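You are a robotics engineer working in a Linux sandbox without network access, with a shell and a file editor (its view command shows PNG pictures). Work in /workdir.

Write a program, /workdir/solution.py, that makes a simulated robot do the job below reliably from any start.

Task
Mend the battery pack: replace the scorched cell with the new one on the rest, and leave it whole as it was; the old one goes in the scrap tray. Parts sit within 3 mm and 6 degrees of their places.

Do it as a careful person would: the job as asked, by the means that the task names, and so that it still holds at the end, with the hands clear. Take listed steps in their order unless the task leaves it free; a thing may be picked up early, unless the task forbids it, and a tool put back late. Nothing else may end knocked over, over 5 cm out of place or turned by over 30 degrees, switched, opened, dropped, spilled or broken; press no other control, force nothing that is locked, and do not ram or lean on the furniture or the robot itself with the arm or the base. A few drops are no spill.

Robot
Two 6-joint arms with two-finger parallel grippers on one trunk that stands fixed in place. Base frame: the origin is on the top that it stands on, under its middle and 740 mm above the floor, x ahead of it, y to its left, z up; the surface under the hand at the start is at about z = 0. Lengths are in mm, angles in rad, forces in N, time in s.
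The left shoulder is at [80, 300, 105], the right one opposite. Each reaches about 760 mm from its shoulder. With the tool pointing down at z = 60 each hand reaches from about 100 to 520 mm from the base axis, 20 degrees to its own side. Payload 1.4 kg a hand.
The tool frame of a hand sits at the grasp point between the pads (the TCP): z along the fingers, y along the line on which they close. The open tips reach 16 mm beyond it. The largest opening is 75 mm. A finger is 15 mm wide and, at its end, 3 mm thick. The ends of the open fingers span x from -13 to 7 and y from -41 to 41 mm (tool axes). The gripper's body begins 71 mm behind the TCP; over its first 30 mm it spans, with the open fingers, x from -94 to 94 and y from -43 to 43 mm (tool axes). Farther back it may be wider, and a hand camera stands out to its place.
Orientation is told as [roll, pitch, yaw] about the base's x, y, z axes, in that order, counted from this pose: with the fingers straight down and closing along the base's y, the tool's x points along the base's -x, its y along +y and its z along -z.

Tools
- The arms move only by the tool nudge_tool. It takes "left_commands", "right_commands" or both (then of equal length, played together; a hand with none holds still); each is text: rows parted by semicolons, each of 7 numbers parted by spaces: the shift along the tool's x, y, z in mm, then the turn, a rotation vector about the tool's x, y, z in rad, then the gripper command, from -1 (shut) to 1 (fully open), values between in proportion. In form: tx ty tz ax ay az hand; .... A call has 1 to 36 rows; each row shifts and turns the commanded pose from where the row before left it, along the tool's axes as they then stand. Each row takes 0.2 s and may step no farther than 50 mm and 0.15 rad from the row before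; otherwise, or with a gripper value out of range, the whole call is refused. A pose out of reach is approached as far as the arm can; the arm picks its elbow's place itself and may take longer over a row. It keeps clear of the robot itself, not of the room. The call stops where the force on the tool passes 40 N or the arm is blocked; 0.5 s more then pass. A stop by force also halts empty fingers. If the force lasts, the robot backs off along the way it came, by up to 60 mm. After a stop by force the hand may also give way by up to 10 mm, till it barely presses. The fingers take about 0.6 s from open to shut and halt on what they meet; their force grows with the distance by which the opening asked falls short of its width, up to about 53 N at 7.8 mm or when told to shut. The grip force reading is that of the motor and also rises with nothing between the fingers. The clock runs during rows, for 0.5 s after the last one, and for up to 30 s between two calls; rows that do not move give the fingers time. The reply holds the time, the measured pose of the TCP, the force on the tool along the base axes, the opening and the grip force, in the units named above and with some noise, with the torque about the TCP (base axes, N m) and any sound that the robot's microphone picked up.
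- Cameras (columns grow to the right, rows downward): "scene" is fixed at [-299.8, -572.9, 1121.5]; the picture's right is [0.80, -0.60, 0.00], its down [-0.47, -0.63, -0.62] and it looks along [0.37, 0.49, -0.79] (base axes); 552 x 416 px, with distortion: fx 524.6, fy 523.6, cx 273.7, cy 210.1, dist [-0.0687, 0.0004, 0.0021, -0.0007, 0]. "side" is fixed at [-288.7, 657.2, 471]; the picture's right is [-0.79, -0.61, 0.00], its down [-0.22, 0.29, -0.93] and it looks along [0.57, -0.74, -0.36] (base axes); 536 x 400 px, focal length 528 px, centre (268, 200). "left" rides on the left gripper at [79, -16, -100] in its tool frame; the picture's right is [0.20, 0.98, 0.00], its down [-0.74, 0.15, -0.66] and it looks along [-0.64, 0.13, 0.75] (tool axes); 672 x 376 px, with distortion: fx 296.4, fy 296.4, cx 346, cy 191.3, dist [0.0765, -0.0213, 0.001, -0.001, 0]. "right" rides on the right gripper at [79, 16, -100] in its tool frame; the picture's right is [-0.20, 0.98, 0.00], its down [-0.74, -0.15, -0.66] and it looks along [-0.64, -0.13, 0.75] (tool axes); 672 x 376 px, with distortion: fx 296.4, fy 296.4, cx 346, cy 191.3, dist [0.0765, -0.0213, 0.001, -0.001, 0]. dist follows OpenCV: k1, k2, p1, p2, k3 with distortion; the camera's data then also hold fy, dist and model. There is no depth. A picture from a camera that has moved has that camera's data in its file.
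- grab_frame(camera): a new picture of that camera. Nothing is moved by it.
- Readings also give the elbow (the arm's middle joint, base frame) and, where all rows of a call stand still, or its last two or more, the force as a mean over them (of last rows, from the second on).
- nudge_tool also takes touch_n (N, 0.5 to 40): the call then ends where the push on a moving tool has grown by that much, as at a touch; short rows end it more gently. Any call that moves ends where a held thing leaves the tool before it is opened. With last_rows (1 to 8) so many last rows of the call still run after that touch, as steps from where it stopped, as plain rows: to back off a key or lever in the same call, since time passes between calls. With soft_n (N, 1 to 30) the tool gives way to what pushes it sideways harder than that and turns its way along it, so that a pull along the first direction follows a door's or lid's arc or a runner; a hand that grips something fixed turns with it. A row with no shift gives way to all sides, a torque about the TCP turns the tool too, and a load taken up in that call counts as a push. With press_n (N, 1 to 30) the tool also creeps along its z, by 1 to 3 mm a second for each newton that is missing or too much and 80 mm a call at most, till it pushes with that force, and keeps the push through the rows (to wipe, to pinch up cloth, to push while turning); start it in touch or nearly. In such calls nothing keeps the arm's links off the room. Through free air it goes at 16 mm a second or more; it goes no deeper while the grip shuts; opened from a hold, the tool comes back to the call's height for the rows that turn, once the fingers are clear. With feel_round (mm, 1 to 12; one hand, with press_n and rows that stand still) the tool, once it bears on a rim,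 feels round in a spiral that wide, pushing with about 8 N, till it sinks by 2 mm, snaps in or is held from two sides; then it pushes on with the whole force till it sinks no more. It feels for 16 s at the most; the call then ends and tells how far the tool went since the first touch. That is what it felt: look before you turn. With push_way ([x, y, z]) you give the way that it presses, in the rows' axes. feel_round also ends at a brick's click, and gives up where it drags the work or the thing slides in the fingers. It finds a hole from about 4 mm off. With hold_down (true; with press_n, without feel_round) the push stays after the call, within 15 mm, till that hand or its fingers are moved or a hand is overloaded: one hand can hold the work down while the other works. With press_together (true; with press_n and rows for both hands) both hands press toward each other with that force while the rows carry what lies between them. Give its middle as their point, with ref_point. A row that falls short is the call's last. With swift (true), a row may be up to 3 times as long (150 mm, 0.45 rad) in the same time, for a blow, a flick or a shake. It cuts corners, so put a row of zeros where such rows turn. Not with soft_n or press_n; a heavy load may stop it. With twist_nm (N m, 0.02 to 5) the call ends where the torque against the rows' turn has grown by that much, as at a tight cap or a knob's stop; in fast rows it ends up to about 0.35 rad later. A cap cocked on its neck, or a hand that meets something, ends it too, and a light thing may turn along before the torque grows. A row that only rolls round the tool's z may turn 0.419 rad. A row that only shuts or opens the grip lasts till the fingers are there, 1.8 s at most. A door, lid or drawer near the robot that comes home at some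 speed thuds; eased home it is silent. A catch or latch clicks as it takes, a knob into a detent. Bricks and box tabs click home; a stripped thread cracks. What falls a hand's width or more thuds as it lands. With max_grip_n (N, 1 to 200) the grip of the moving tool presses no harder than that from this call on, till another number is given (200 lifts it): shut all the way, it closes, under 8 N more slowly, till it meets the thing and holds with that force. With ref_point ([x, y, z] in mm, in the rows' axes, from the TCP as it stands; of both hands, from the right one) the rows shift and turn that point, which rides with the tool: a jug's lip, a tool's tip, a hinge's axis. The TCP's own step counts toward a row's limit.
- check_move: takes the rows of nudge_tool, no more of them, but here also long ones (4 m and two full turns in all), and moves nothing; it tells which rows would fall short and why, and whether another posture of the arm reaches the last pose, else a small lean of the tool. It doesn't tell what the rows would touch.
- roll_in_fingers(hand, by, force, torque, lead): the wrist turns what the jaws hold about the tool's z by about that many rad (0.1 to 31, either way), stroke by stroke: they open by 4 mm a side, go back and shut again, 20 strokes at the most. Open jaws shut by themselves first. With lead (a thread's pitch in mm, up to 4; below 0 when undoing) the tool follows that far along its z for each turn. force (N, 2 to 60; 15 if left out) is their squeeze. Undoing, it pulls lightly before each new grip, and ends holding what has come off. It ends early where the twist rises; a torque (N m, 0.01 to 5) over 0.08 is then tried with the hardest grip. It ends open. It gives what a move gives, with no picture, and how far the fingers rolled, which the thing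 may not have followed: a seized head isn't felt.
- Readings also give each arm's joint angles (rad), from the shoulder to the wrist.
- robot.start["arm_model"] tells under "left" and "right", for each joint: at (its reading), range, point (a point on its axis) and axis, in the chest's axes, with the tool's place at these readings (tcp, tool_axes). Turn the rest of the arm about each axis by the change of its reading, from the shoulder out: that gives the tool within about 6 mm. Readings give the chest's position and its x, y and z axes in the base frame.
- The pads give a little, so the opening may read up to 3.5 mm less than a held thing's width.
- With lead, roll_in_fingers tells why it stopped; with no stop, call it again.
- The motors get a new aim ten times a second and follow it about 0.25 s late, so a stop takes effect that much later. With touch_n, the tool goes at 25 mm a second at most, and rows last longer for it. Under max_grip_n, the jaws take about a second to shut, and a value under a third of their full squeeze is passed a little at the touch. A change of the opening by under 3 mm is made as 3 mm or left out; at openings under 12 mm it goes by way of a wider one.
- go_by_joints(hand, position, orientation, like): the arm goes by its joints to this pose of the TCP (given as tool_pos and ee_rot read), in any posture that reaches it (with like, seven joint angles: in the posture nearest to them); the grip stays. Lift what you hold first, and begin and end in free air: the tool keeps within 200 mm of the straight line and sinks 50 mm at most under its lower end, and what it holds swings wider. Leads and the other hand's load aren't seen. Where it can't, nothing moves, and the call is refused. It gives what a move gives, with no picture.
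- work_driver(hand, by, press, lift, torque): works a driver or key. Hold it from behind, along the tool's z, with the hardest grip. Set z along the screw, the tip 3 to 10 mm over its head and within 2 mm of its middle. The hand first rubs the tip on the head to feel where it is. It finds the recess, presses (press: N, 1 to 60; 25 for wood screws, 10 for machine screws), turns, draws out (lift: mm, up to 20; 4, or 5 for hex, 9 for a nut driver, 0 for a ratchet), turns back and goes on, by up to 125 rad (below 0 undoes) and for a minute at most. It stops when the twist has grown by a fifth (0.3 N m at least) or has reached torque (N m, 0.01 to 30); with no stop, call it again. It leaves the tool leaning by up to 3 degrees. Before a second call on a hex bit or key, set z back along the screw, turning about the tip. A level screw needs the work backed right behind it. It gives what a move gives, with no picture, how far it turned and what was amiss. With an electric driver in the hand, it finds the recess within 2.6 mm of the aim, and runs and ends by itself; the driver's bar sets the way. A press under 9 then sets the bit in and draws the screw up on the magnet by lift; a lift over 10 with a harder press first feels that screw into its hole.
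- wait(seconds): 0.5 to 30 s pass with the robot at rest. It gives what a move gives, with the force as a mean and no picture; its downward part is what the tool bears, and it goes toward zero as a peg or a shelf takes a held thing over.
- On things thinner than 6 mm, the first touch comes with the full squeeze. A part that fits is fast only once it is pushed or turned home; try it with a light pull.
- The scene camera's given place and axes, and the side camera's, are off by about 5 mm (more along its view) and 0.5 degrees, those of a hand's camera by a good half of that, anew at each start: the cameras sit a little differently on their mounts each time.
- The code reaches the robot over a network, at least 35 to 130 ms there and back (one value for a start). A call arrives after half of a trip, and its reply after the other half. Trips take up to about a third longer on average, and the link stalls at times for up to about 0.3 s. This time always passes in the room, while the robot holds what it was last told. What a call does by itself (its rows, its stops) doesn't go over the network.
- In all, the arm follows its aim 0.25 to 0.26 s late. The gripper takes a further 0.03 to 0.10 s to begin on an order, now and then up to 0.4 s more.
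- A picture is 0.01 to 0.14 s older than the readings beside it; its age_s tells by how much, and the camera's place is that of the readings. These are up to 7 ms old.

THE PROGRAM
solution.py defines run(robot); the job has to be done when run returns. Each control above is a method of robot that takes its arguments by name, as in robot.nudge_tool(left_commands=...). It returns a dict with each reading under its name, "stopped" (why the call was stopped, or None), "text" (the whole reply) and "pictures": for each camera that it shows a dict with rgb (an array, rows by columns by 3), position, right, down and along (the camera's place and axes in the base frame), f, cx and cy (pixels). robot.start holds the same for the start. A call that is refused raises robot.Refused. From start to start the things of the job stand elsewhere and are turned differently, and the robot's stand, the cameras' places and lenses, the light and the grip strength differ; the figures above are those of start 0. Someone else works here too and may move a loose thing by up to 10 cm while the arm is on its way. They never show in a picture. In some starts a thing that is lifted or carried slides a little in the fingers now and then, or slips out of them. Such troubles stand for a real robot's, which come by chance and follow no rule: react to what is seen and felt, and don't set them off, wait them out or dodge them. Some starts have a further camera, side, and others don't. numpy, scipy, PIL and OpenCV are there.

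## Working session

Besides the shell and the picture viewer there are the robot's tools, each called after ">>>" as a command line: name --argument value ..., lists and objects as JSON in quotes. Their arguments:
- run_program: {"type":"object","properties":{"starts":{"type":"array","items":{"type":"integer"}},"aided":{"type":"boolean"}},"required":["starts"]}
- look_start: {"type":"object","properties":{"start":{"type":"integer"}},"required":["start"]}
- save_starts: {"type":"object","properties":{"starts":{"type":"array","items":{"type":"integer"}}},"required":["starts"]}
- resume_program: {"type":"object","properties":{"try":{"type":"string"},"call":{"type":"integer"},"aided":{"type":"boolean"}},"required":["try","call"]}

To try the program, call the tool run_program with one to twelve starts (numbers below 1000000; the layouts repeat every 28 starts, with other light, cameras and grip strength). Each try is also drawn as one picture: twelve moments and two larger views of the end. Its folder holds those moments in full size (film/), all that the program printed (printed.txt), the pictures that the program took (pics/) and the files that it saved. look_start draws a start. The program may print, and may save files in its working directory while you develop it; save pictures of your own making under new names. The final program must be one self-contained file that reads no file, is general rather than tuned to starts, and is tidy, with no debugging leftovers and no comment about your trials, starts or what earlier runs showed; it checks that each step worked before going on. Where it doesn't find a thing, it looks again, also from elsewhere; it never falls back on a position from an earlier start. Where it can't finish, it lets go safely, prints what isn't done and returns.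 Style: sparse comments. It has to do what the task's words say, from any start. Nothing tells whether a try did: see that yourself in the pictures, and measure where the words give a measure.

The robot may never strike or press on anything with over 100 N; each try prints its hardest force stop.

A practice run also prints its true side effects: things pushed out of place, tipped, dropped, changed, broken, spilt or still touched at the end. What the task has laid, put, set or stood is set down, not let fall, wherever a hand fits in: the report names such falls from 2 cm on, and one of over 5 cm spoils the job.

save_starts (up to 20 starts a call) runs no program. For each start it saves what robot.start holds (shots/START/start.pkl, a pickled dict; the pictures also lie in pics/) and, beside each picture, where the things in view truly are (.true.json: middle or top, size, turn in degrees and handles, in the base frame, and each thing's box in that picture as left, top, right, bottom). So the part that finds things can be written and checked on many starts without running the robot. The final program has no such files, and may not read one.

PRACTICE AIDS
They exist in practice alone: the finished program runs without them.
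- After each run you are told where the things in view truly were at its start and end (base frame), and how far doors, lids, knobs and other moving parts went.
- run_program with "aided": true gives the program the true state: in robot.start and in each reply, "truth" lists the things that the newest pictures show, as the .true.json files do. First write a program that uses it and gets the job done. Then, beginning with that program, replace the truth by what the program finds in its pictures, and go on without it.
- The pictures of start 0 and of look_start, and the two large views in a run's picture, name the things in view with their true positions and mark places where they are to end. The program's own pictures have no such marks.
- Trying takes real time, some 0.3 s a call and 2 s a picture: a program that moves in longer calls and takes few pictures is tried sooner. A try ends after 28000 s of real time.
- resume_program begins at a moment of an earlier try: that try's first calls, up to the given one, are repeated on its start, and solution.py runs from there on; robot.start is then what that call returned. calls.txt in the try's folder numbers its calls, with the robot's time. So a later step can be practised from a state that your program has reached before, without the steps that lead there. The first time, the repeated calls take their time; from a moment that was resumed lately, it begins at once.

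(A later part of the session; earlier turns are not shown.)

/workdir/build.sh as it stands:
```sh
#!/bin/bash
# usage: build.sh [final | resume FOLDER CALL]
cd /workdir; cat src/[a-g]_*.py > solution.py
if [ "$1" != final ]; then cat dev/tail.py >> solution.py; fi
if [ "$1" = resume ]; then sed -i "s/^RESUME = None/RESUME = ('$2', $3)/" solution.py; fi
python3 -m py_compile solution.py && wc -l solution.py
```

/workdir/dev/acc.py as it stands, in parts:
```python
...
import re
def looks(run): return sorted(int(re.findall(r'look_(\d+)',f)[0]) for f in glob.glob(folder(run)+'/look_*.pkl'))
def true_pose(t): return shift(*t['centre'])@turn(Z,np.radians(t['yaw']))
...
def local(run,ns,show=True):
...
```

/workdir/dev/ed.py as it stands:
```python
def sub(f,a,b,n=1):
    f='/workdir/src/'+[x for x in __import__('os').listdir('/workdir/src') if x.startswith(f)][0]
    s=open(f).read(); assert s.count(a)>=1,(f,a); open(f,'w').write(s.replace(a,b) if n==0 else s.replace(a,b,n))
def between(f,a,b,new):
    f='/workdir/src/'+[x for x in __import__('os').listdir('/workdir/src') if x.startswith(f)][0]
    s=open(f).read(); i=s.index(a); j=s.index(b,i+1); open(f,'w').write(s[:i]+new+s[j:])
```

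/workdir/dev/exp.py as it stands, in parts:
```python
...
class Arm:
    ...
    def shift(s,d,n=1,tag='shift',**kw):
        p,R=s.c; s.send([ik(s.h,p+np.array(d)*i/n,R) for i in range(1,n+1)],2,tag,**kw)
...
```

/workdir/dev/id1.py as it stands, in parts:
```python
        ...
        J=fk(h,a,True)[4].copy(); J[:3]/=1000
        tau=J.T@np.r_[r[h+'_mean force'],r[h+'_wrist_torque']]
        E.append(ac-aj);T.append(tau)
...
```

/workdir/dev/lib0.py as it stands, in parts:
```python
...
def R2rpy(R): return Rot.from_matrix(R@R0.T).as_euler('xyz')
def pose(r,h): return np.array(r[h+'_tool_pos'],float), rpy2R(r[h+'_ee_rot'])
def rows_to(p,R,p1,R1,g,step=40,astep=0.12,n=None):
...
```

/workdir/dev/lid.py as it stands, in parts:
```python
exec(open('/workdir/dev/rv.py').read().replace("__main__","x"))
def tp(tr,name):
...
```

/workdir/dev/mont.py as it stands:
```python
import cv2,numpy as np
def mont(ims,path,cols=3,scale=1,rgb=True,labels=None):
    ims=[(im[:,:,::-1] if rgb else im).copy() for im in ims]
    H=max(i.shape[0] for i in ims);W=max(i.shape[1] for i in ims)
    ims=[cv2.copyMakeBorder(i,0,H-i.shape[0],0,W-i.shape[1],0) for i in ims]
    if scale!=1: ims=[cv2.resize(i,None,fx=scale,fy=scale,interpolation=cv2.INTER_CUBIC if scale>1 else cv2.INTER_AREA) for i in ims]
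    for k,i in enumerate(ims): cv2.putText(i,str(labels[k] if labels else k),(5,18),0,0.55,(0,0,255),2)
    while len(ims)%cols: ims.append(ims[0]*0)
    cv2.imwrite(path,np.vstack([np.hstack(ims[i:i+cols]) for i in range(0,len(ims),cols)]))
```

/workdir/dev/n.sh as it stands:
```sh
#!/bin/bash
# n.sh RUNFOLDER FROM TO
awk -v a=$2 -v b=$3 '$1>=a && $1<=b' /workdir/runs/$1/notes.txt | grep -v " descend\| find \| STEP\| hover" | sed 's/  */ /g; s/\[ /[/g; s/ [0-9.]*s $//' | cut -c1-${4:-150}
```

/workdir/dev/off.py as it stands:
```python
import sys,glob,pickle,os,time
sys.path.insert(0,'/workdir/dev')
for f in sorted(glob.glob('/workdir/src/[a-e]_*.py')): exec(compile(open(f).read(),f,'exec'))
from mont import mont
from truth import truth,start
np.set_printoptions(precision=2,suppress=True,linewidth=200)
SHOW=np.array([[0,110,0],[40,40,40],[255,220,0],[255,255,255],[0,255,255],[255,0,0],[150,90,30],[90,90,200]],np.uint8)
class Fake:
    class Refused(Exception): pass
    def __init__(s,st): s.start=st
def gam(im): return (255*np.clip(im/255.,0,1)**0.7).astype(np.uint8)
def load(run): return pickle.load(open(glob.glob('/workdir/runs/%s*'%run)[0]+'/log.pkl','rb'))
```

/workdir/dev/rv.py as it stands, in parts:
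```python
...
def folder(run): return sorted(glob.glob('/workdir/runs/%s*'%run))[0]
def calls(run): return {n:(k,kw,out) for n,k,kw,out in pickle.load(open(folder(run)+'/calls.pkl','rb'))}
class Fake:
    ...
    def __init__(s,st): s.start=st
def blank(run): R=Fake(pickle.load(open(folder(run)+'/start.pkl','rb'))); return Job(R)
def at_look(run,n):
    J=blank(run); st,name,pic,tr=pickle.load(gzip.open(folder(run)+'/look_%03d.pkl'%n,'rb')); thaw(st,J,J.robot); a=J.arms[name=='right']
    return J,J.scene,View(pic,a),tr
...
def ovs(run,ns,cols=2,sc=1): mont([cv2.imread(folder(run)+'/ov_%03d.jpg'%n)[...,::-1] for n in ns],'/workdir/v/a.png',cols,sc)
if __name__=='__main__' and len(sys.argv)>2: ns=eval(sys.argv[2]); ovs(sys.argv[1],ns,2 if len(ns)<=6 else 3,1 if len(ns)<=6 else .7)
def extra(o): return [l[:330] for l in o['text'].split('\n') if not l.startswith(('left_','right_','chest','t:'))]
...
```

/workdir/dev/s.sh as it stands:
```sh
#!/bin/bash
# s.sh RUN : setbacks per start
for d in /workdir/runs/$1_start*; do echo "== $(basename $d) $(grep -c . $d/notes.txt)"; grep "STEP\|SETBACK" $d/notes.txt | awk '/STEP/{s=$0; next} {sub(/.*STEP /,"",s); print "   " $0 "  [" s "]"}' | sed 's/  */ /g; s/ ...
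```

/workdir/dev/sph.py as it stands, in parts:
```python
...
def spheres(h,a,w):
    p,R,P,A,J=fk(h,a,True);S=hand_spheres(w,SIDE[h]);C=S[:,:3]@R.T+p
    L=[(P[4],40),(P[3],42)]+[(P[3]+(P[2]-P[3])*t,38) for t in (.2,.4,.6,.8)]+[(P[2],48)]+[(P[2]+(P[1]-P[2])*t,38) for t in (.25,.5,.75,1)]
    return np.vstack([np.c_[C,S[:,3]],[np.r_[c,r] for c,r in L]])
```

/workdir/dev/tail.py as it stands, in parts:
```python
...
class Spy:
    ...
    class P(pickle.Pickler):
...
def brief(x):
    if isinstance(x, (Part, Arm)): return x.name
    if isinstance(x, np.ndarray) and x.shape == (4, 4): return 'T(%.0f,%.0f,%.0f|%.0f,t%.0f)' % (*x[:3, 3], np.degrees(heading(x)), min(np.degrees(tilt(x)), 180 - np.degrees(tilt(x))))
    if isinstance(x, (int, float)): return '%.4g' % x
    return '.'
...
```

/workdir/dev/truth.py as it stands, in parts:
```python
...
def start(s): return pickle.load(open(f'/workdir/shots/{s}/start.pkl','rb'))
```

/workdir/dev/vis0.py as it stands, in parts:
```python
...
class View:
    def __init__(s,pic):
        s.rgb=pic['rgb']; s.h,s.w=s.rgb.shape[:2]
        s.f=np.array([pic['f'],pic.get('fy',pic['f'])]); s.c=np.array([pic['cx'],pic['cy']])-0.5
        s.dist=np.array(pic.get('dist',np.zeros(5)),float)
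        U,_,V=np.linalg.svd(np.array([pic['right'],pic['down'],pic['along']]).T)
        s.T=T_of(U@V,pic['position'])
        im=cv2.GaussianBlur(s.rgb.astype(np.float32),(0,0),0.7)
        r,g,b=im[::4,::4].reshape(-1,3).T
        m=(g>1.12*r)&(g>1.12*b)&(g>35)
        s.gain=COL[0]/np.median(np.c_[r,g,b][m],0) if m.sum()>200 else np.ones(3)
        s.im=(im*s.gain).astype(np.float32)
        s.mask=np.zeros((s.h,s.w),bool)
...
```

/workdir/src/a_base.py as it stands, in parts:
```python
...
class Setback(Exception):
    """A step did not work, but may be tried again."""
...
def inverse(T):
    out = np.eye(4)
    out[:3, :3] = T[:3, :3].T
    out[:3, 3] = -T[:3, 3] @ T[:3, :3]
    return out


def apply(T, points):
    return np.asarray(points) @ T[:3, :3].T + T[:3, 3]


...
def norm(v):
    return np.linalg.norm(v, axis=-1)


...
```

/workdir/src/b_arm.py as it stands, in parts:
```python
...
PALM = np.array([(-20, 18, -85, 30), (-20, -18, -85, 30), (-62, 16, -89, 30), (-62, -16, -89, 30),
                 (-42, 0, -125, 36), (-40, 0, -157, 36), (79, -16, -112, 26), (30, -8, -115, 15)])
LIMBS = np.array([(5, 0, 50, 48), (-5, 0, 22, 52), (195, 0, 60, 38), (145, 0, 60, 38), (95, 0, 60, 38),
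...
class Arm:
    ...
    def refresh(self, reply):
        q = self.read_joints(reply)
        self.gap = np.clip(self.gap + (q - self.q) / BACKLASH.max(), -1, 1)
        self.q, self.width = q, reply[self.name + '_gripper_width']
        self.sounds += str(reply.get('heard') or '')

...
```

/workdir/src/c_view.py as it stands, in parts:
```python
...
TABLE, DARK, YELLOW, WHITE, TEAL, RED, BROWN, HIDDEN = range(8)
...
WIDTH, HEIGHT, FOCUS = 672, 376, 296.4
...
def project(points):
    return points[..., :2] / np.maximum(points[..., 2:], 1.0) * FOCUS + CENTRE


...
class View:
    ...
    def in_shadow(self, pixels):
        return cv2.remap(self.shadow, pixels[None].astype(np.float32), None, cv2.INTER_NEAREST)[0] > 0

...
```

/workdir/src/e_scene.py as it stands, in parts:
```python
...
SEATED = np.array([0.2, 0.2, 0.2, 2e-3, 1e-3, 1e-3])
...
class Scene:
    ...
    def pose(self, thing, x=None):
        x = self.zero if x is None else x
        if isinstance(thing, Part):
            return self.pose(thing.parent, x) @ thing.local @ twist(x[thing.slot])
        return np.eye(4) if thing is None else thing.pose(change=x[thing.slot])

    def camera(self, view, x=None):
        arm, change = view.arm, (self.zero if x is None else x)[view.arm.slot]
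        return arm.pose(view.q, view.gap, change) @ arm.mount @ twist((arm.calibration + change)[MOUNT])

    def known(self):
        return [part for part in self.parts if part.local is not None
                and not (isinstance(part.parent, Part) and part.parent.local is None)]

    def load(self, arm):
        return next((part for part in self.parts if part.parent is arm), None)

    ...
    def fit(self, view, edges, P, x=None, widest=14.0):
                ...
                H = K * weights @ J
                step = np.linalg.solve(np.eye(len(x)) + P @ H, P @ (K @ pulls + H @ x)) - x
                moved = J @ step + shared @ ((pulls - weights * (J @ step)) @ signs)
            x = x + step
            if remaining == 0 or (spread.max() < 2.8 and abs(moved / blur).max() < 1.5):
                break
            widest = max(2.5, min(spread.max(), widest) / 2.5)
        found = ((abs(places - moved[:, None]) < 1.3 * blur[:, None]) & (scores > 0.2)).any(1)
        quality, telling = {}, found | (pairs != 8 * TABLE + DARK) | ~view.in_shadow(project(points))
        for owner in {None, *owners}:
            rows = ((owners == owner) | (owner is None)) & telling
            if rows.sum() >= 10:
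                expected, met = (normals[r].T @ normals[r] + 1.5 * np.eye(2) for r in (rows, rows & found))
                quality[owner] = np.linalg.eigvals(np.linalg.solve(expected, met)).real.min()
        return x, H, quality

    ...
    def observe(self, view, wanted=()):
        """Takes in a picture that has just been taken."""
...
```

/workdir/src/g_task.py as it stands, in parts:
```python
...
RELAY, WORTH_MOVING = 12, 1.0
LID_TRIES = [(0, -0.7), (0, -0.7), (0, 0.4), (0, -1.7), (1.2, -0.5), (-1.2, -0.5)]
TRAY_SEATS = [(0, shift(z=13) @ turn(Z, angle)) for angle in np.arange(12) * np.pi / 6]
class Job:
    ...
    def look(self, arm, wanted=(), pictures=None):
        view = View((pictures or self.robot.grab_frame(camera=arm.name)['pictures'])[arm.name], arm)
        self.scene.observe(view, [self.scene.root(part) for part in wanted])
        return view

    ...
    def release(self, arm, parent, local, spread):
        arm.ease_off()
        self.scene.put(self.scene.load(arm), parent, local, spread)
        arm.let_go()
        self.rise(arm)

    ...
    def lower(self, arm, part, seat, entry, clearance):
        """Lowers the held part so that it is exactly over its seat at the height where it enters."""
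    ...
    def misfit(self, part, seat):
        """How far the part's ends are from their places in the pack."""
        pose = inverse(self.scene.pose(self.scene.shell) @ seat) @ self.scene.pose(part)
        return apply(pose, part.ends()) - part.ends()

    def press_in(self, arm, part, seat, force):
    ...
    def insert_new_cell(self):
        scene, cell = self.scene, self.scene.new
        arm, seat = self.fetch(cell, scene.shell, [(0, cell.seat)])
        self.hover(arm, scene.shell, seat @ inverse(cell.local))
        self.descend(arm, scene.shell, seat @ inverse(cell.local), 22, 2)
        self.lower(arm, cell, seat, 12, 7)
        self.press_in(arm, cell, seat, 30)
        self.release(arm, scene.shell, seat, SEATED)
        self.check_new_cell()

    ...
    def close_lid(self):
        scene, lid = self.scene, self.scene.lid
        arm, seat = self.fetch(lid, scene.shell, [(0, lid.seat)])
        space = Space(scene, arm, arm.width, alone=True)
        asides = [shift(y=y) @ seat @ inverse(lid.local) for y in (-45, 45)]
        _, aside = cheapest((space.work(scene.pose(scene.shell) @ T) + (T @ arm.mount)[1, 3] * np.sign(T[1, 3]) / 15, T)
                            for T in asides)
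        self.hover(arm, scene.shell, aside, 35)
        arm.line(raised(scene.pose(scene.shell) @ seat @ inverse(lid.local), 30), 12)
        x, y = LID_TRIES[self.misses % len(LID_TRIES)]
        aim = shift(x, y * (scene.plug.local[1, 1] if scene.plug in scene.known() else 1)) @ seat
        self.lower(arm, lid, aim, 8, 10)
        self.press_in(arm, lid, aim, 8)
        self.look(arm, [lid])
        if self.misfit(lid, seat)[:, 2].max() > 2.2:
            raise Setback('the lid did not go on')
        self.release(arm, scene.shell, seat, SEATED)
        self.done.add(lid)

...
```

```bash
cd /workdir; cat > /tmp/e.py <<'E'
exec(open('/workdir/dev/ed.py').read())
between('g', "        x, y = LID_TRIES[", "        self.release(arm, scene.shell, seat, SEATED)\n        self.done.add(lid)", '''        x, y = LID_TRIES[self.misses % len(LID_TRIES)]
        way = scene.plug.local[1, 1] if scene.plug in scene.known() else (-1) ** self.misses
        self.lower(arm, lid, shift(x, way * y) @ seat, 8, 10)
        # The rim may catch on the connector: it slides off that, or else the clips draw it off.
        self.press_in(arm, lid, shift(y=-2.5 * way) @ seat, 8)
        self.look(arm, [lid])
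        if self.misfit(lid, seat)[:, 2].max() > 4.5:
            raise Setback('the lid did not go on')
''')
sub('g', "LID_TRIES = [(0, -0.7), (0, -0.7), (0, 0.4), (0, -1.7), (1.2, -0.5), (-1.2, -0.5)]", "LID_TRIES = [(0, 0.3), (0, 0.3), (0, 1.4), (0, -0.8), (1.2, 0.3), (-1.2, 0.3)]")
E
python3 /tmp/e.py; for r in 14 16 5; do echo "== $r"; grep -B9 "did not get round" runs/036_start$r/notes.txt | grep "close_on\|settle\|look\|SETB" | sed 's/  */ /g; s/\[ /[/g; s/ [0-9.]*s / /' | cut -c1-150 | head -18; done
```

```text
== 14
119 283.5 settle True [-0.6 -0.2 0.4] [-0.3 0.1 0.3]
121 287.4 close_on left scorched cell T(5,-0,12|-0,t16) 30.8
123 292.3 look l pack OK [0.1 -0.1 -0.4] [0. -0.1 -0.1] pack+conn+cell+cell+scor 0.73; lid 0.68 cel(12,4,0|1)
125 294.9 look l pack OK [-0.4 -0.3 0.3] [0. 0.1 0.1] pack+conn+cell+cell+scor 0.60; lid 0.90 cel(12,4,0|1)
126 296.2 settle True [-0.2 0.1 0. ] [0.4 0.1 -0.1]
130 300.9 settle False [-1.2 3.1 4. ] [0.2 0.5 -0.1]
130 300.9 SETBACK the fingers did not get round the scorched cell
139 318.6 settle True [-0.9 -0.1 -0.4] [-0.2 0.1 0.2]
141 322.2 close_on left scorched cell T(5,-0,12|-0,t16) 30.8
143 327.4 look l pack OK [0. 0.1 -0.3] [-0. -0.1 -0.1] pack+conn+cell+cell+scor 0.65; lid 0.70 cel(12,4,0|1)
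145 329.7 look l pack OK [-0.5 -0.2 0.2] [0. 0.1 0.1] pack+conn+cell+cell+scor 0.59; lid 0.94 cel(11,4,0|1)
150 335.0 settle False [-0.5 0.8 -3.3] [0. 0.6 -0. ]
154 339.7 settle False [-1.1 2.4 3.8] [0. 0.6 0. ]
154 339.7 SETBACK the fingers did not get round the scorched cell
162 356.4 settle True [-0.1 -0.8 -0.3] [-0.5 0.1 0.2]
164 360.3 close_on left scorched cell T(5,-0,12|-0,t16) 30.8
166 365.2 look l pack OK [0.5 -0.6 -0.5] [-0.1 -0.1 0.1] pack+conn+cell+cell+scor 0.64; lid 0.75 cel(11,4,0|1)
168 367.4 look l pack OK [-0.5 0.1 0.4] [0. 0.1 0.1] pack+conn+cell+cell+scor 0.59; lid 0.89 cel(12,4,0|1)
== 16
164 356.8 close_on right scorched cell T(5,-0,12|-0,t16) 30.8
166 360.6 look r pack OK [1.7 -0.6 0.7] [-0.1 -0.3 -0.1] pack+conn+cell+cell+scor 0.69; new 0.94; clip 0.96; clip 0.90 cel(8,4,0|1)
168 363.1 look r pack MISS [0.2 -1. 0. ] [-0.1 -0. -0.1] new 0.93; clip 0.97 cel(8,4,0|1)
170 365.4 look r pack OK [0.1 1.3 -0. ] [0.3 0. 0.1] pack+conn+cell+cell+scor 0.62; new 0.95; lid 0.58; clip 0.67; clip 0.88 cel(8,4,0|1)
172 367.4 look r pack MISS [-0. 0.7 -0. ] [0.1 -0. 0.1] new 0.97; clip 0.89 cel(8,4,0|1)
173 369.2 settle True [0.8 0.3 0.1] [0.1 0.1 0.1]
177 373.9 settle False [-0.8 -2.1 4.6] [-0. 0.6 0.2]
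177 373.9 SETBACK the fingers did not get round the scorched cell
== 5
206 458.4 close_on left new cell T(-1,-4,13|-5,t23) 30
208 465.2 look l new cell OK [0.7 -0.5 1.8] [0.8 0.8 1.6] new 0.97; lid 1.00 new(-19,7,-0|-0)
210 467.7 look l new cell OK [0.2 0.2 -0. ] [-0.1 0.1 0.3] new 1.00; lid 1.00 new(-20,7,-0|0)
213 471.0 settle True [-0.3 -0.5 -0.4] [-0.2 0.6 0.3]
217 475.7 settle False [-2.5 -0.9 3.8] [-0.4 0.2 0. ]
217 475.7 SETBACK the fingers did not get round the new cell
```

```bash
cd /workdir; cat > /tmp/t.py <<'E'
exec(open('/workdir/dev/rv.py').read().replace("__main__","x"))
for run,a,b,h in (('036_start14',125,130,0),('036_start16',172,177,1),('036_start5',210,217,0)):
    C=calls(run); J,S,v,tr=at_look(run,a); S.observe(v,[S.shell]); arm=J.arms[h]; part=S.old if run!='036_start5' else S.new; print(run, 'cell x in pack', S.old.local[0,3] if S.old.parent else '', 'plug',S.plug.local[1,1])
    for n in range(a+1,b+1):
        o=C[n][2]; arm.refresh(o); T=inverse(S.pose(part))@arm.pose()
        print('  ',n,'tip in cell frame',apply(T,[-3,0,16]).round(1),'w',arm.width,'F',o[arm.name+'_force'],'q',(arm.q*1000).round().astype(int))
E
python3 /tmp/t.py 2>&1 | head -30; python3 - <<'E'
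import cv2,numpy as np
ims=[cv2.imread('/workdir/runs/036_start%d/ov_%03d.jpg'%k)[:400,100:-100] for k in ((14,125),(16,172))]
cv2.imwrite('/workdir/v/a.png',np.hstack(ims))
E
```

```text
036_start14 cell x in pack 33.69010105507502 plug 0.9999999377190698
   126 tip in cell frame [ 4.5  0.3 19.8] w 31.0 F [-0.3, 2.7, -0.2] q [-1160   366   118   813   -54   -40]
   127 tip in cell frame [ 1.8 -0.1  1.9] w 31.0 F [0.4, 3.3, 6.0] q [-1162   403   139   763   -47   -43]
   128 tip in cell frame [1.7 0.1 1.9] w 31.0 F [-1.7, 7.3, 5.4] q [-1160   403   139   763   -50   -44]
   129 tip in cell frame [1.7 0.1 1.9] w 31.0 F [-3.2, 8.1, 4.5] q [-1160   403   139   763   -50   -44]
   130 tip in cell frame [1.4 0.  1.8] w 31.0 F [-2.6, 6.1, 5.7] q [-1161   403   139   762   -49   -44]
036_start16 cell x in pack -33.78803196416962 plug -0.9999999688188982
   173 tip in cell frame [ 3.7  0.7 19.9] w 30.9 F [-0.5, -1.9, 0.2] q [1126  -35  598  759  -14  -45]
   174 tip in cell frame [0.6 0.1 2.4] w 30.9 F [-0.6, -4.0, 7.0] q [1131    9  627  693  -16  -44]
   175 tip in cell frame [0.5 0.2 2.4] w 30.9 F [-3.0, -7.5, 4.9] q [1128   10  626  695  -16  -42]
   176 tip in cell frame [ 0.5 -0.   2.3] w 30.9 F [-2.7, -5.6, 4.7] q [1127   10  626  694  -12  -45]
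   177 tip in cell frame [0.4 0.1 2.3] w 30.9 F [-3.7, -7.7, 7.6] q [1126   10  626  694  -14  -42]
036_start5 cell x in pack  plug -0.999999844786617
   211 tip in cell frame [-8.3 -6.8 18.5] w 30.1 F [-3.9, -1.1, 0.2] q [  453   682  -213   784  -330 -1440]
   212 tip in cell frame [-8.1 -4.3 20.1] w 30.1 F [2.5, 2.6, 0.2] q [  452   679  -216   773  -332 -1445]
   213 tip in cell frame [-6.  -6.5 19.1] w 30.1 F [-1.1, -0.9, -0.4] q [  448   681  -215   784  -330 -1436]
   214 tip in cell frame [ 0.5 -2.5  1.6] w 30.1 F [-0.9, 1.7, 6.1] q [  429   711  -195   728  -318 -1457]
   215 tip in cell frame [ 0.8 -2.5  1.6] w 30.1 F [-7.8, -2.3, 4.5] q [  432   711  -195   728  -321 -1457]
   216 tip in cell frame [ 0.8 -1.8  1.4] w 30.1 F [-4.1, -1.8, 4.6] q [  434   712  -196   726  -320 -1461]
   217 tip in cell frame [ 0.3 -1.9  1.2] w 30.1 F [-7.3, -2.9, 3.8] q [  435   712  -195   726  -319 -1461]
```

View /workdir/v/a.png

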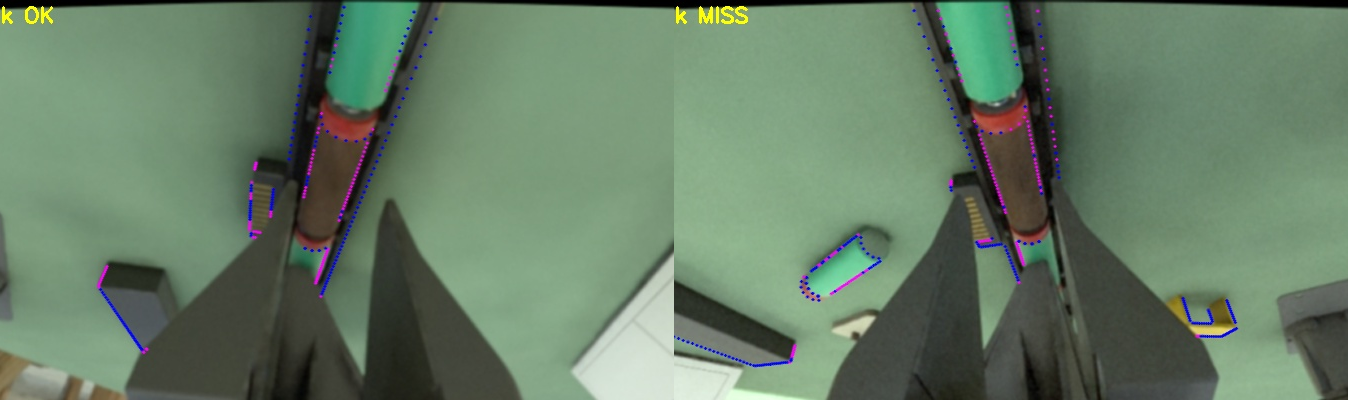

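```bash
cd /workdir; cat > /tmp/t.py <<'E'
exec(open('/workdir/dev/rv.py').read().replace("__main__","x"))
for run,a,b,h in (('036_start14',125,129,0),('036_start16',172,176,1)):
    C=calls(run); J,S,v,tr=at_look(run,a); S.observe(v,[S.shell]); arm=J.arms[h]; B=inverse(S.pose(S.shell)); print(run,'holder',brief(B@arm.other.pose()))
    for n in range(a+1,b):
        o=C[n][2]; arm.refresh(o); arm.other.refresh(o); A,O=arm.spheres()[0],arm.other.spheres()[0]
        g=norm(A[:,None,:3]-O[:,:3])-A[:,None,3]-O[:,3]; i,j=np.unravel_index(g.argmin(),g.shape)
        print('  ',n,'gap %.1f'%g.min(),i,j,'other F',o[arm.other.name+'_force'],'other tcp',o[arm.other.name+'_tool_pos'],'torque',o[arm.name+'_wrist_torque'])
    w=arm.width/2; print('   corners in pack',apply(B@arm.pose(),[(x,y,16) for x in (-13,7) for y in (-w,w)]).round(1).tolist())
E
python3 /tmp/t.py 2>&1 | head -30; grep -h -A8 "close_on .* scorched" runs/03[456]_start*/notes.txt | grep "close_on\|grip\|SETB" | sed 's/  */ /g' | cut -d' ' -f3- | cut -c1-70 | paste - - | head -30 | sed 's/^[0-9. ]*close_on//; s/scorched cell//g'
```

```text
036_start14 holder T(-34,8,30|71,t28)
   126 gap 19.7 6 15 other F [-1.6, -0.7, 33.9] other tcp [231.6, -134.7, 29.3] torque [-0.05, -0.05, 0.07]
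   127 gap 12.9 16 15 other F [-1.5, -3.0, 33.3] other tcp [231.7, -134.7, 29.2] torque [-0.72, -0.14, -0.01]
   128 gap 12.8 16 15 other F [-0.5, -2.2, 34.0] other tcp [231.7, -134.7, 29.2] torque [-0.8, -0.28, -0.11]
   corners in pack [[25.8, 15.3, 16.7], [25.8, -15.7, 16.5], [45.0, 15.4, 11.4], [45.1, -15.6, 11.2]]
036_start16 holder T(39,6,27|110,t27)
   173 gap 22.4 13 15 other F [-0.3, 2.4, 30.6] other tcp [194.4, 18.6, 30.0] torque [0.1, -0.1, 0.01]
   174 gap 15.4 16 15 other F [0.2, 1.9, 29.6] other tcp [194.4, 18.7, 29.9] torque [0.81, -0.22, 0.05]
   175 gap 15.4 16 15 other F [-0.4, 2.7, 30.2] other tcp [194.4, 18.7, 29.9] torque [0.9, -0.32, 0.06]
   corners in pack [[-24.7, -15.9, 17.2], [-24.6, 15.0, 17.2], [-44.0, -15.9, 11.9], [-43.9, 15.0, 11.8]]
 right  T(5,-0,12|-0,t16) 30.8	close_on left  T(9,-0,11|-0,t40) 30.8
grip l 0 16.7	close_on right  T(1,0,13|180,t16) 39.8
grip r 0 17.1	close_on right  T(5,-0,12|-0,t16) 30.8
grip r 0 16.6	close_on right  T(5,-0,12|-0,t16) 30.8
grip r 0 16.6	close_on right  T(3,0,14|180,t24) 30.8
grip r 0 16.8	close_on right  T(3,0,14|180,t24) 30.8
grip r 0 16.7	close_on right  T(5,-0,12|-0,t16) 30.8
 right  T(5,-0,12|-0,t16) 30.8	grip r 0 16.6
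 left  T(3,0,14|180,t24) 30.8	grip l 0 16.7
 right  T(5,-0,12|-0,t16) 30.8	grip r 0 16.5
 left  T(9,-0,11|-0,t40) 30.8	grip l 0 16.6
 left  T(5,-0,12|-0,t16) 30.8	grip l 0 16.8
 right  T(-4,0,12|180,t8) 39.8	grip r 0 16.8
 left  T(5,-0,12|-0,t16) 30.8	SETBACK the fingers did not get round the 
 left  T(5,-0,12|-0,t16) 30.8	SETBACK the fingers did not get round the 
 left  T(5,-0,12|-0,t16) 30.8	SETBACK the fingers did not get round the 
 left  T(5,-0,12|-0,t16) 30.8	SETBACK the fingers did not get round the 
 right  T(-6,-0,14|-0,t40) 30.8	SETBACK the fingers did not get round the 
 left  T(5,-0,12|-0,t16) 30.8	grip l 0 16.7
 right  T(0,-0,13|-0,t8) 39.8	grip r 0 17.1
 right  T(5,0,14|180,t32) 30.8	grip r 0 16.9
 right  T(5,-0,12|-0,t16) 30.8	SETBACK the pack is not where it was
 right  T(5,-0,12|-0,t16) 30.8	SETBACK the pack is not where it was
 right  T(5,-0,12|-0,t16) 30.8	close_on right  T(5,-0,12|-0,t16) 30.8
 right  T(5,0,14|180,t32) 30.8	grip r 0 16.8
 right  T(7,-0,12|-0,t24) 30.8	close_on left  T(7,-0,12|-0,t24) 30.8
grip l 0 16.6	close_on right  T(5,-0,12|-0,t16) 30.8
grip r 0 16.6	
```

```bash
cd /workdir; cat > /tmp/t.py <<'E'
exec(open('/workdir/dev/rv.py').read().replace("__main__","x"))
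import re
found=[]
for run in ('036_start14','036_start16','036_start10','036_start18'):
    for f in sorted(glob.glob(folder(run)+'/look_*.pkl')):
        n=int(f[-7:-4])
        if not 40<n<190: continue
        J,S,v,tr=at_look(run,n); o=v.arm.other; P=apply(inverse(S.camera(v))@o.pose(),[(-94,0,-86),(0,0,-86),(-44,0,-130)]); u=project(P)
        if (P[:,2]>60).all() and (P[:,2]<260).all() and (u>[60,30]).all() and (u<[610,300]).all() and (abs(u[:,0]-335)>90).all(): found.append((run,n))
print(found); ims=[]
for run,n in found[::max(1,len(found)//4)][:4]:
    J,S,v,tr=at_look(run,n); o=v.arm.other; im=np.ascontiguousarray((255*np.clip(v.rgb/255,0,1)**.5).astype(np.uint8)); B=inverse(S.camera(v))
    for *c,r in o.spheres()[0][:22]:
        c=apply(B,c)
        if c[2]>r: cv2.circle(im,project(c).astype(int).tolist(),int(FOCUS*r/c[2]*(norm(c)/c[2])**.5),(255,255,0),1)
    for p in project(apply(B@o.pose(),list(itertools.product((-94,6),(-43,43),(-71,-101))))): cv2.circle(im,p.astype(int).tolist(),3,(255,0,0),-1)
    ims.append(im)
mont(ims,'/workdir/v/a.png',2,1.1)
E
python3 /tmp/t.py 2>&1 | tail -3 | cut -c1-400
```

```text
  File "/workdir/dev/mont.py", line 4, in mont
    H=max(i.shape[0] for i in ims);W=max(i.shape[1] for i in ims)
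ValueError: max() iterable argument is empty
```

```bash
cd /workdir; cat > /tmp/t.py <<'E'
exec(open('/workdir/dev/rv.py').read().replace("__main__","x"))
ims=[]
for run in sorted(glob.glob('/workdir/runs/036_start*')):
    st=pickle.load(open(run+'/start.pkl','rb')); J=Job(Fake(st))
    for cam,arm in (('side',J.arms[0]),('scene',J.arms[1])):
        if cam not in st['pictures'] or len(ims)>=3 or (cam=='scene' and ims): continue
        p=st['pictures'][cam]; R=np.array([p[k] for k in ('right','down','along')]); k=5
        pr=lambda P:(lambda c:(c[...,:2]/c[...,2:]*p['f']+[p['cx'],p['cy']])*k)((np.asarray(P)-p['position'])@R.T)
        im=cv2.resize((255*(np.asarray(p['rgb'])/255.)**.5).astype(np.uint8),None,fx=k,fy=k,interpolation=cv2.INTER_CUBIC)
        for *c,r in arm.spheres()[0][:22]: cv2.circle(im,pr(c).astype(int).tolist(),int(k*p['f']*r/norm(np.array(c)-p['position'])),(255,255,0),1)
        for u in pr(apply(arm.pose(),list(itertools.product((-94,6),(-43,43),(-71,-101))))): cv2.circle(im,u.astype(int).tolist(),4,(255,0,0),-1)
        u=pr(apply(arm.pose(),[-20,0,-70])).astype(int); ims.append(im[max(u[1]-280,0):u[1]+280,max(u[0]-280,0):u[0]+280])
mont(ims,'/workdir/v/a.png',3,.85)
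E
python3 /tmp/t.py 2>&1 | tail -3 | cut -c1-400
```

```text
(no output)
```

View /workdir/v/a.png

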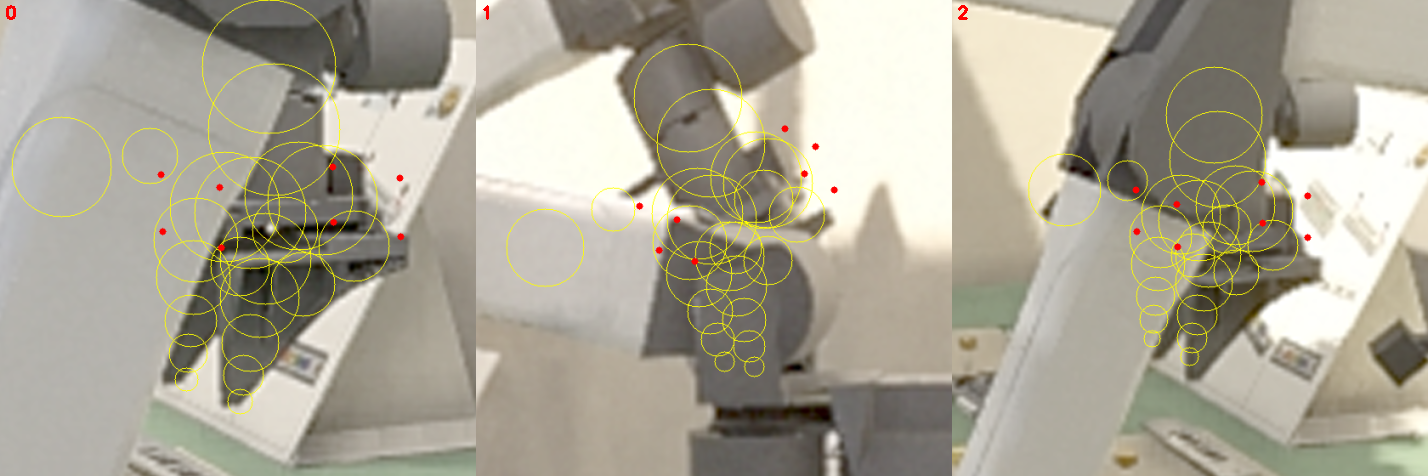

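```bash
cd /workdir; cat > /tmp/e.py <<'E'
exec(open('/workdir/dev/ed.py').read())
sub('b', """(79, -16, -112, 26), (30, -8, -115, 15)])""", """(79, -16, -112, 26), (30, -8, -115, 15),
                 (-83, 0, -76, 14)] + [(x, y, -76, 14) for x in (-83, -46, -8) for y in (-31, 31)])""")
sub('e', """        quality, telling = {}, found | (pairs != 8 * TABLE + DARK) | ~view.in_shadow(project(points))
""", """        faint = (pairs == 8 * TABLE + DARK) & view.in_shadow(project(points)) | (pairs == 8 * DARK + BROWN)
        quality = {}
""")
sub('e', "(owner is None)) & telling", "(owner is None)) & (found | ~faint)")
E
python3 /tmp/e.py; ./build.sh; (timeout 570 python3 dev/p3.py "range(0,28,2)" > /tmp/p3a.txt 2>&1 &) ; (timeout 570 python3 dev/p3.py "range(1,28,2)" > /tmp/p3b.txt 2>&1 &); dev/s.sh 036 12 | grep -A8 "start1[679]" | grep -v "lid did\|get round" | cut -c1-110 | head -24
```

```text
1991 solution.py
== 036_start16 417
 128 286.4 the pack is not where it was [take out the scorched cell]
 149 325.9 the pack is not where it was [take out the scorched cell]
 308 592.0 the clip has to be reached another way [put on a clip]
 315 603.0 the left arm came too near the rest of the robot [put on a clip]
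 324 624.4 the left arm came too near the rest of the robot [put on a clip]
16 19 -21 -21 
== 036_start17 327
 140 334.5 the scrap tray has to be reached another way [lay the scorched cell in the tray]
 153 368.4 the new cell is not where it was [put in the new cell]
 189 438.7 the new cell is not home [put in the new cell]
23 16 -21 -28 
== 036_start18 292
19 19 -21 -21 
== 036_start19 329
 55 166.1 the right arm came too near the rest of the robot [take off a clip]
 154 370.3 the right arm came too near the rest of the robot [take out the scorched cell]
```

```bash
cd /workdir; dev/n.sh 036_start16 303 326 130 | grep -v "recover\|withdraw"; echo; dev/n.sh 036_start17 136 141 130| grep -v "recover\|withdraw"; dev/n.sh 036_start17 151 156 130| grep -v "recover\|withdraw";  dev/n.sh 036_start17 176 206 130 | grep "misfit\|push\|SETB\|hold"; python3 - <<'E'
import pickle
for run,ns in (('036_start16',(315,324)),('036_start19',(55,154))):
    C={n:o for n,k,kw,o in pickle.load(open('/workdir/runs/%s/calls.pkl'%run,'rb'))}
    for n in ns: print(n,[l[:260] for l in C[n]['text'].split('\n') if 'reach' in l], C[n]['left_tool_pos'],C[n]['right_tool_pos'])
C={n:o for n,k,kw,o in pickle.load(open('/workdir/runs/036_start17/calls.pkl','rb'))}
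for n in (184,189,206): print(n,[(t['centre'],t['tilt']) for t in C[n]['truth'] if t['name']=='cell'])
E
```

```text
304 577.7 grip r 54 54.1
305 579.7 pick clip pack .
306 584.6 close_on left clip T(2,-0,9|-0,t0) 62.9
308 592.0 look l clip OK [-59.7 14.4 -3.2] [5.6 90.1 -5.1] conn+lid 0.70; scra 0.80; scor 0.75; clip 0.75 0.5s cli(6,4,-2|20)
308 592.0 SETBACK the clip has to be reached another way
308 592.0 stand_up clip
308 592.0 pick clip . .
308 592.0 close_on left clip T(-12,-0,7|0,t50) 62.9
310 596.9 look l clip OK [-0.2 3.5 -1.4] [-0.3 0.1 0.7] lid+clip 0.74; scra 0.99; clip 0.78 0.3s cli(6,4,0|13)
312 599.3 look l clip OK [-0.1 -1.4 -0.6] [-0.2 0.1 -0.4] scra 0.98; clip 0.86 0.2s cli(5,4,0|38)
314 601.6 settle True [-0.1 -0.6 0.4] [0.2 -0.1 -0. ]
315 603.0 ! nudge_tool None None REACH
315 603.0 SETBACK the left arm came too near the rest of the robot
317 605.9 stand_up clip
317 605.9 pick clip . .
317 605.9 close_on left clip T(-14,0,4|180,t50) 62.9
320 618.8 look l clip OK [0.3 2. 0. ] [0.2 -0. 0.2] conn+lid 0.87; clip 0.70 0.2s cli(5,4,0|66)
322 621.5 look l clip OK [-0.4 0.8 -0.3] [-0.2 0.1 0.2] lid 0.82; clip 0.59 0.2s cli(5,4,0|-66)
323 622.8 settle True [0.6 0.9 -0.1] [0.6 -0.1 -0.5]
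324 624.4 ! nudge_tool None None REACH
324 624.4 SETBACK the left arm came too near the rest of the robot
326 627.4 stand_up clip
326 627.4 pick clip . .
326 627.4 close_on left clip T(-14,0,2|180,t66) 62.9

137 319.1 look l pack OK [-0.5 -1.2 0.1] [-0.1 0. 0.1] pack+conn+cell+cell+cell 0.90; scor 0.93; lid 0.98; clip 0.68 0.3s cel(1,-0
138 327.5 lay_down right scrap tray T(0,0,13|-90,t0)
140 334.5 look r scrap tray OK [-14.3 8.5 -0.1] [-0. 0.2 89.9] scra 0.88 0.4s sco(-4,-2,2|-0)
140 334.5 SETBACK the scrap tray has to be reached another way
140 334.5 lay_down right scrap tray T(0,0,13|-30,t0)
151 364.4 close_on left new cell T(7,-0,12|-0,t24) 39.8
153 368.4 look l new cell MISS [0.8 0.4 -0.5] [0.1 -0.1 0. ] 0.3s new(9,289,4|-15)
153 368.4 SETBACK the new cell is not where it was
153 368.4 pick new cell pack .
156 380.4 look l new cell OK [35.3 291.1 -7.8] [-0.6 -1.3 15.1] pack+cell 0.91; new 0.95; clip 1.00 0.4s new(3,-4,-1|1)
180 425.4 push r -10 [228.3 -51. 27.3] F [-1. 2. 8.] other z 442.8 [0. 0. -1.]
181 426.6 push r -18 [228.1 -51.5 26.4] F [0. 2. 18.] other z 442.9 [0. 1. -1.]
182 427.7 push r -24 [226.8 -53.6 23.6] F [1. 1. 22.] other z 442.9 [0. 1. -0.]
183 428.9 push r -30 [226. -54.8 21.4] F [-1. 1. 25.] other z 442.9 [-0. 1. -0.]
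184 430.3 push r -3 [228.5 -50.4 26.9] F [-1. -0. 7.] other z 442.9 [0. 2. -1.]
189 438.7 misfit [1. -0. -0.2 -0.1 0.2 12. ]
189 438.7 SETBACK the new cell is not home
189 438.7 hold_down right new cell T(15,-2,28|-90,t19) 0
196 450.4 push r -35 [227.3 -63.3 31.5] F [0. 1. 33.] other z 443.4 [0. -0. -0.]
200 456.3 misfit [-0.6 -0. -0.6 -0.6 -0.1 0.4]
315 ["left hand out of reach, approached as far as the arm can: row 4 (row 4: the arm would meet the robot's body; short by 6.0 mm and 0.0 rad)"] [104.5, 146.0, 35.1] [235.6, -285.4, 438.3]
324 ["left hand out of reach, approached as far as the arm can: row 5 (row 5: the arm would meet the robot's body; short by 4.0 mm and 0.0 rad)"] [100.7, 140.5, 33.0] [236.0, -285.3, 438.1]
55 ["right hand out of reach, approached as far as the arm can: row 6 (row 6: the arm would meet the robot's body; short by 5.0 mm and 0.0 rad)"] [171.9, -84.4, 35.0] [76.4, -132.3, 56.6]
154 ["right hand out of reach, approached as far as the arm can: row 4 (row 4: the arm would meet the robot's body; short by 15.0 mm and 0.052 rad)"] [240.1, 283.5, 437.7] [162.4, -105.7, 30.5]
184 [([171.0, 84.0, 12.0], 0), ([198.0, 20.0, 12.0], 0), ([226.0, -45.0, 18.0], 12), ([252.0, -107.0, 12.0], 0)]
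189 [([171.0, 84.0, 12.0], 0), ([198.0, 20.0, 12.0], 1), ([226.0, -45.0, 18.0], 12), ([252.0, -107.0, 12.0], 0)]
206 [([171.0, 84.0, 12.0], 0), ([198.0, 20.0, 12.0], 1), ([225.0, -43.0, 12.0], 0), ([252.0, -107.0, 12.0], 0)]
```

```bash
sleep 420; cat /tmp/p3a.txt /tmp/p3b.txt | sort -n | cut -c1-110; pgrep -f p3.py | wc -l
```

```text
0 64s  195,10|68 26p(3) 25p(4) 24p(5) 23p(7) 25p(6) 25p(5)
1 61s  275,10|90 24p(4) 25p(3) 24p(5) 25p(6) 24p(7) 24p(5)
2 52s  235,-50|90 24p(4) 25p(3) 24p(5) 23p(7) 23p(6) 25p(5)
3 56s  255,-70|90 24p(4) 26p(5) 23p(6) 22p(10) 25p(7) 24p(6)
4 43s  315,10|90 24p(3) 24p(3) 24p(5) 24p(5) 23p(6) 24p(5)
5 52s  155,-110|112 24p(6) 24p(7) 23p(7) 22p(10) 23p(10) 24p(7)
6 57s  195,-30|45 26p(4) 25p(3) 26p(5) 23p(7) 25p(6) 26p(4)
7 67s  275,70|90 24p(5) 23p(5) 24p(6) 24p(6) 22p(11) 23p(6)
8 49s  255,10|90 24p(4) 24p(3) 26p(5) 23p(6) 22p(7) 25p(5)
9 67s  215,30|112 25p(4) 23p(6) 24p(5) 25p(6) 23p(7) 24p(7)
10 61s  215,-10|135 26p(3) 26p(4) 26p(4) 25p(5) 23p(7) 24p(5)
11 45s  275,-10|68 25p(3) 24p(3) 24p(5) 23p(7) 25p(6) 24p(5)
4
```

```bash
pkill -f p3.py; cd /workdir; ./build.sh; du -sh runs; df -h /workdir | tail -1
```

```text
1991 solution.py
3.3G	runs
/dev/vda        252G  5.0G   77G   7% /
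```

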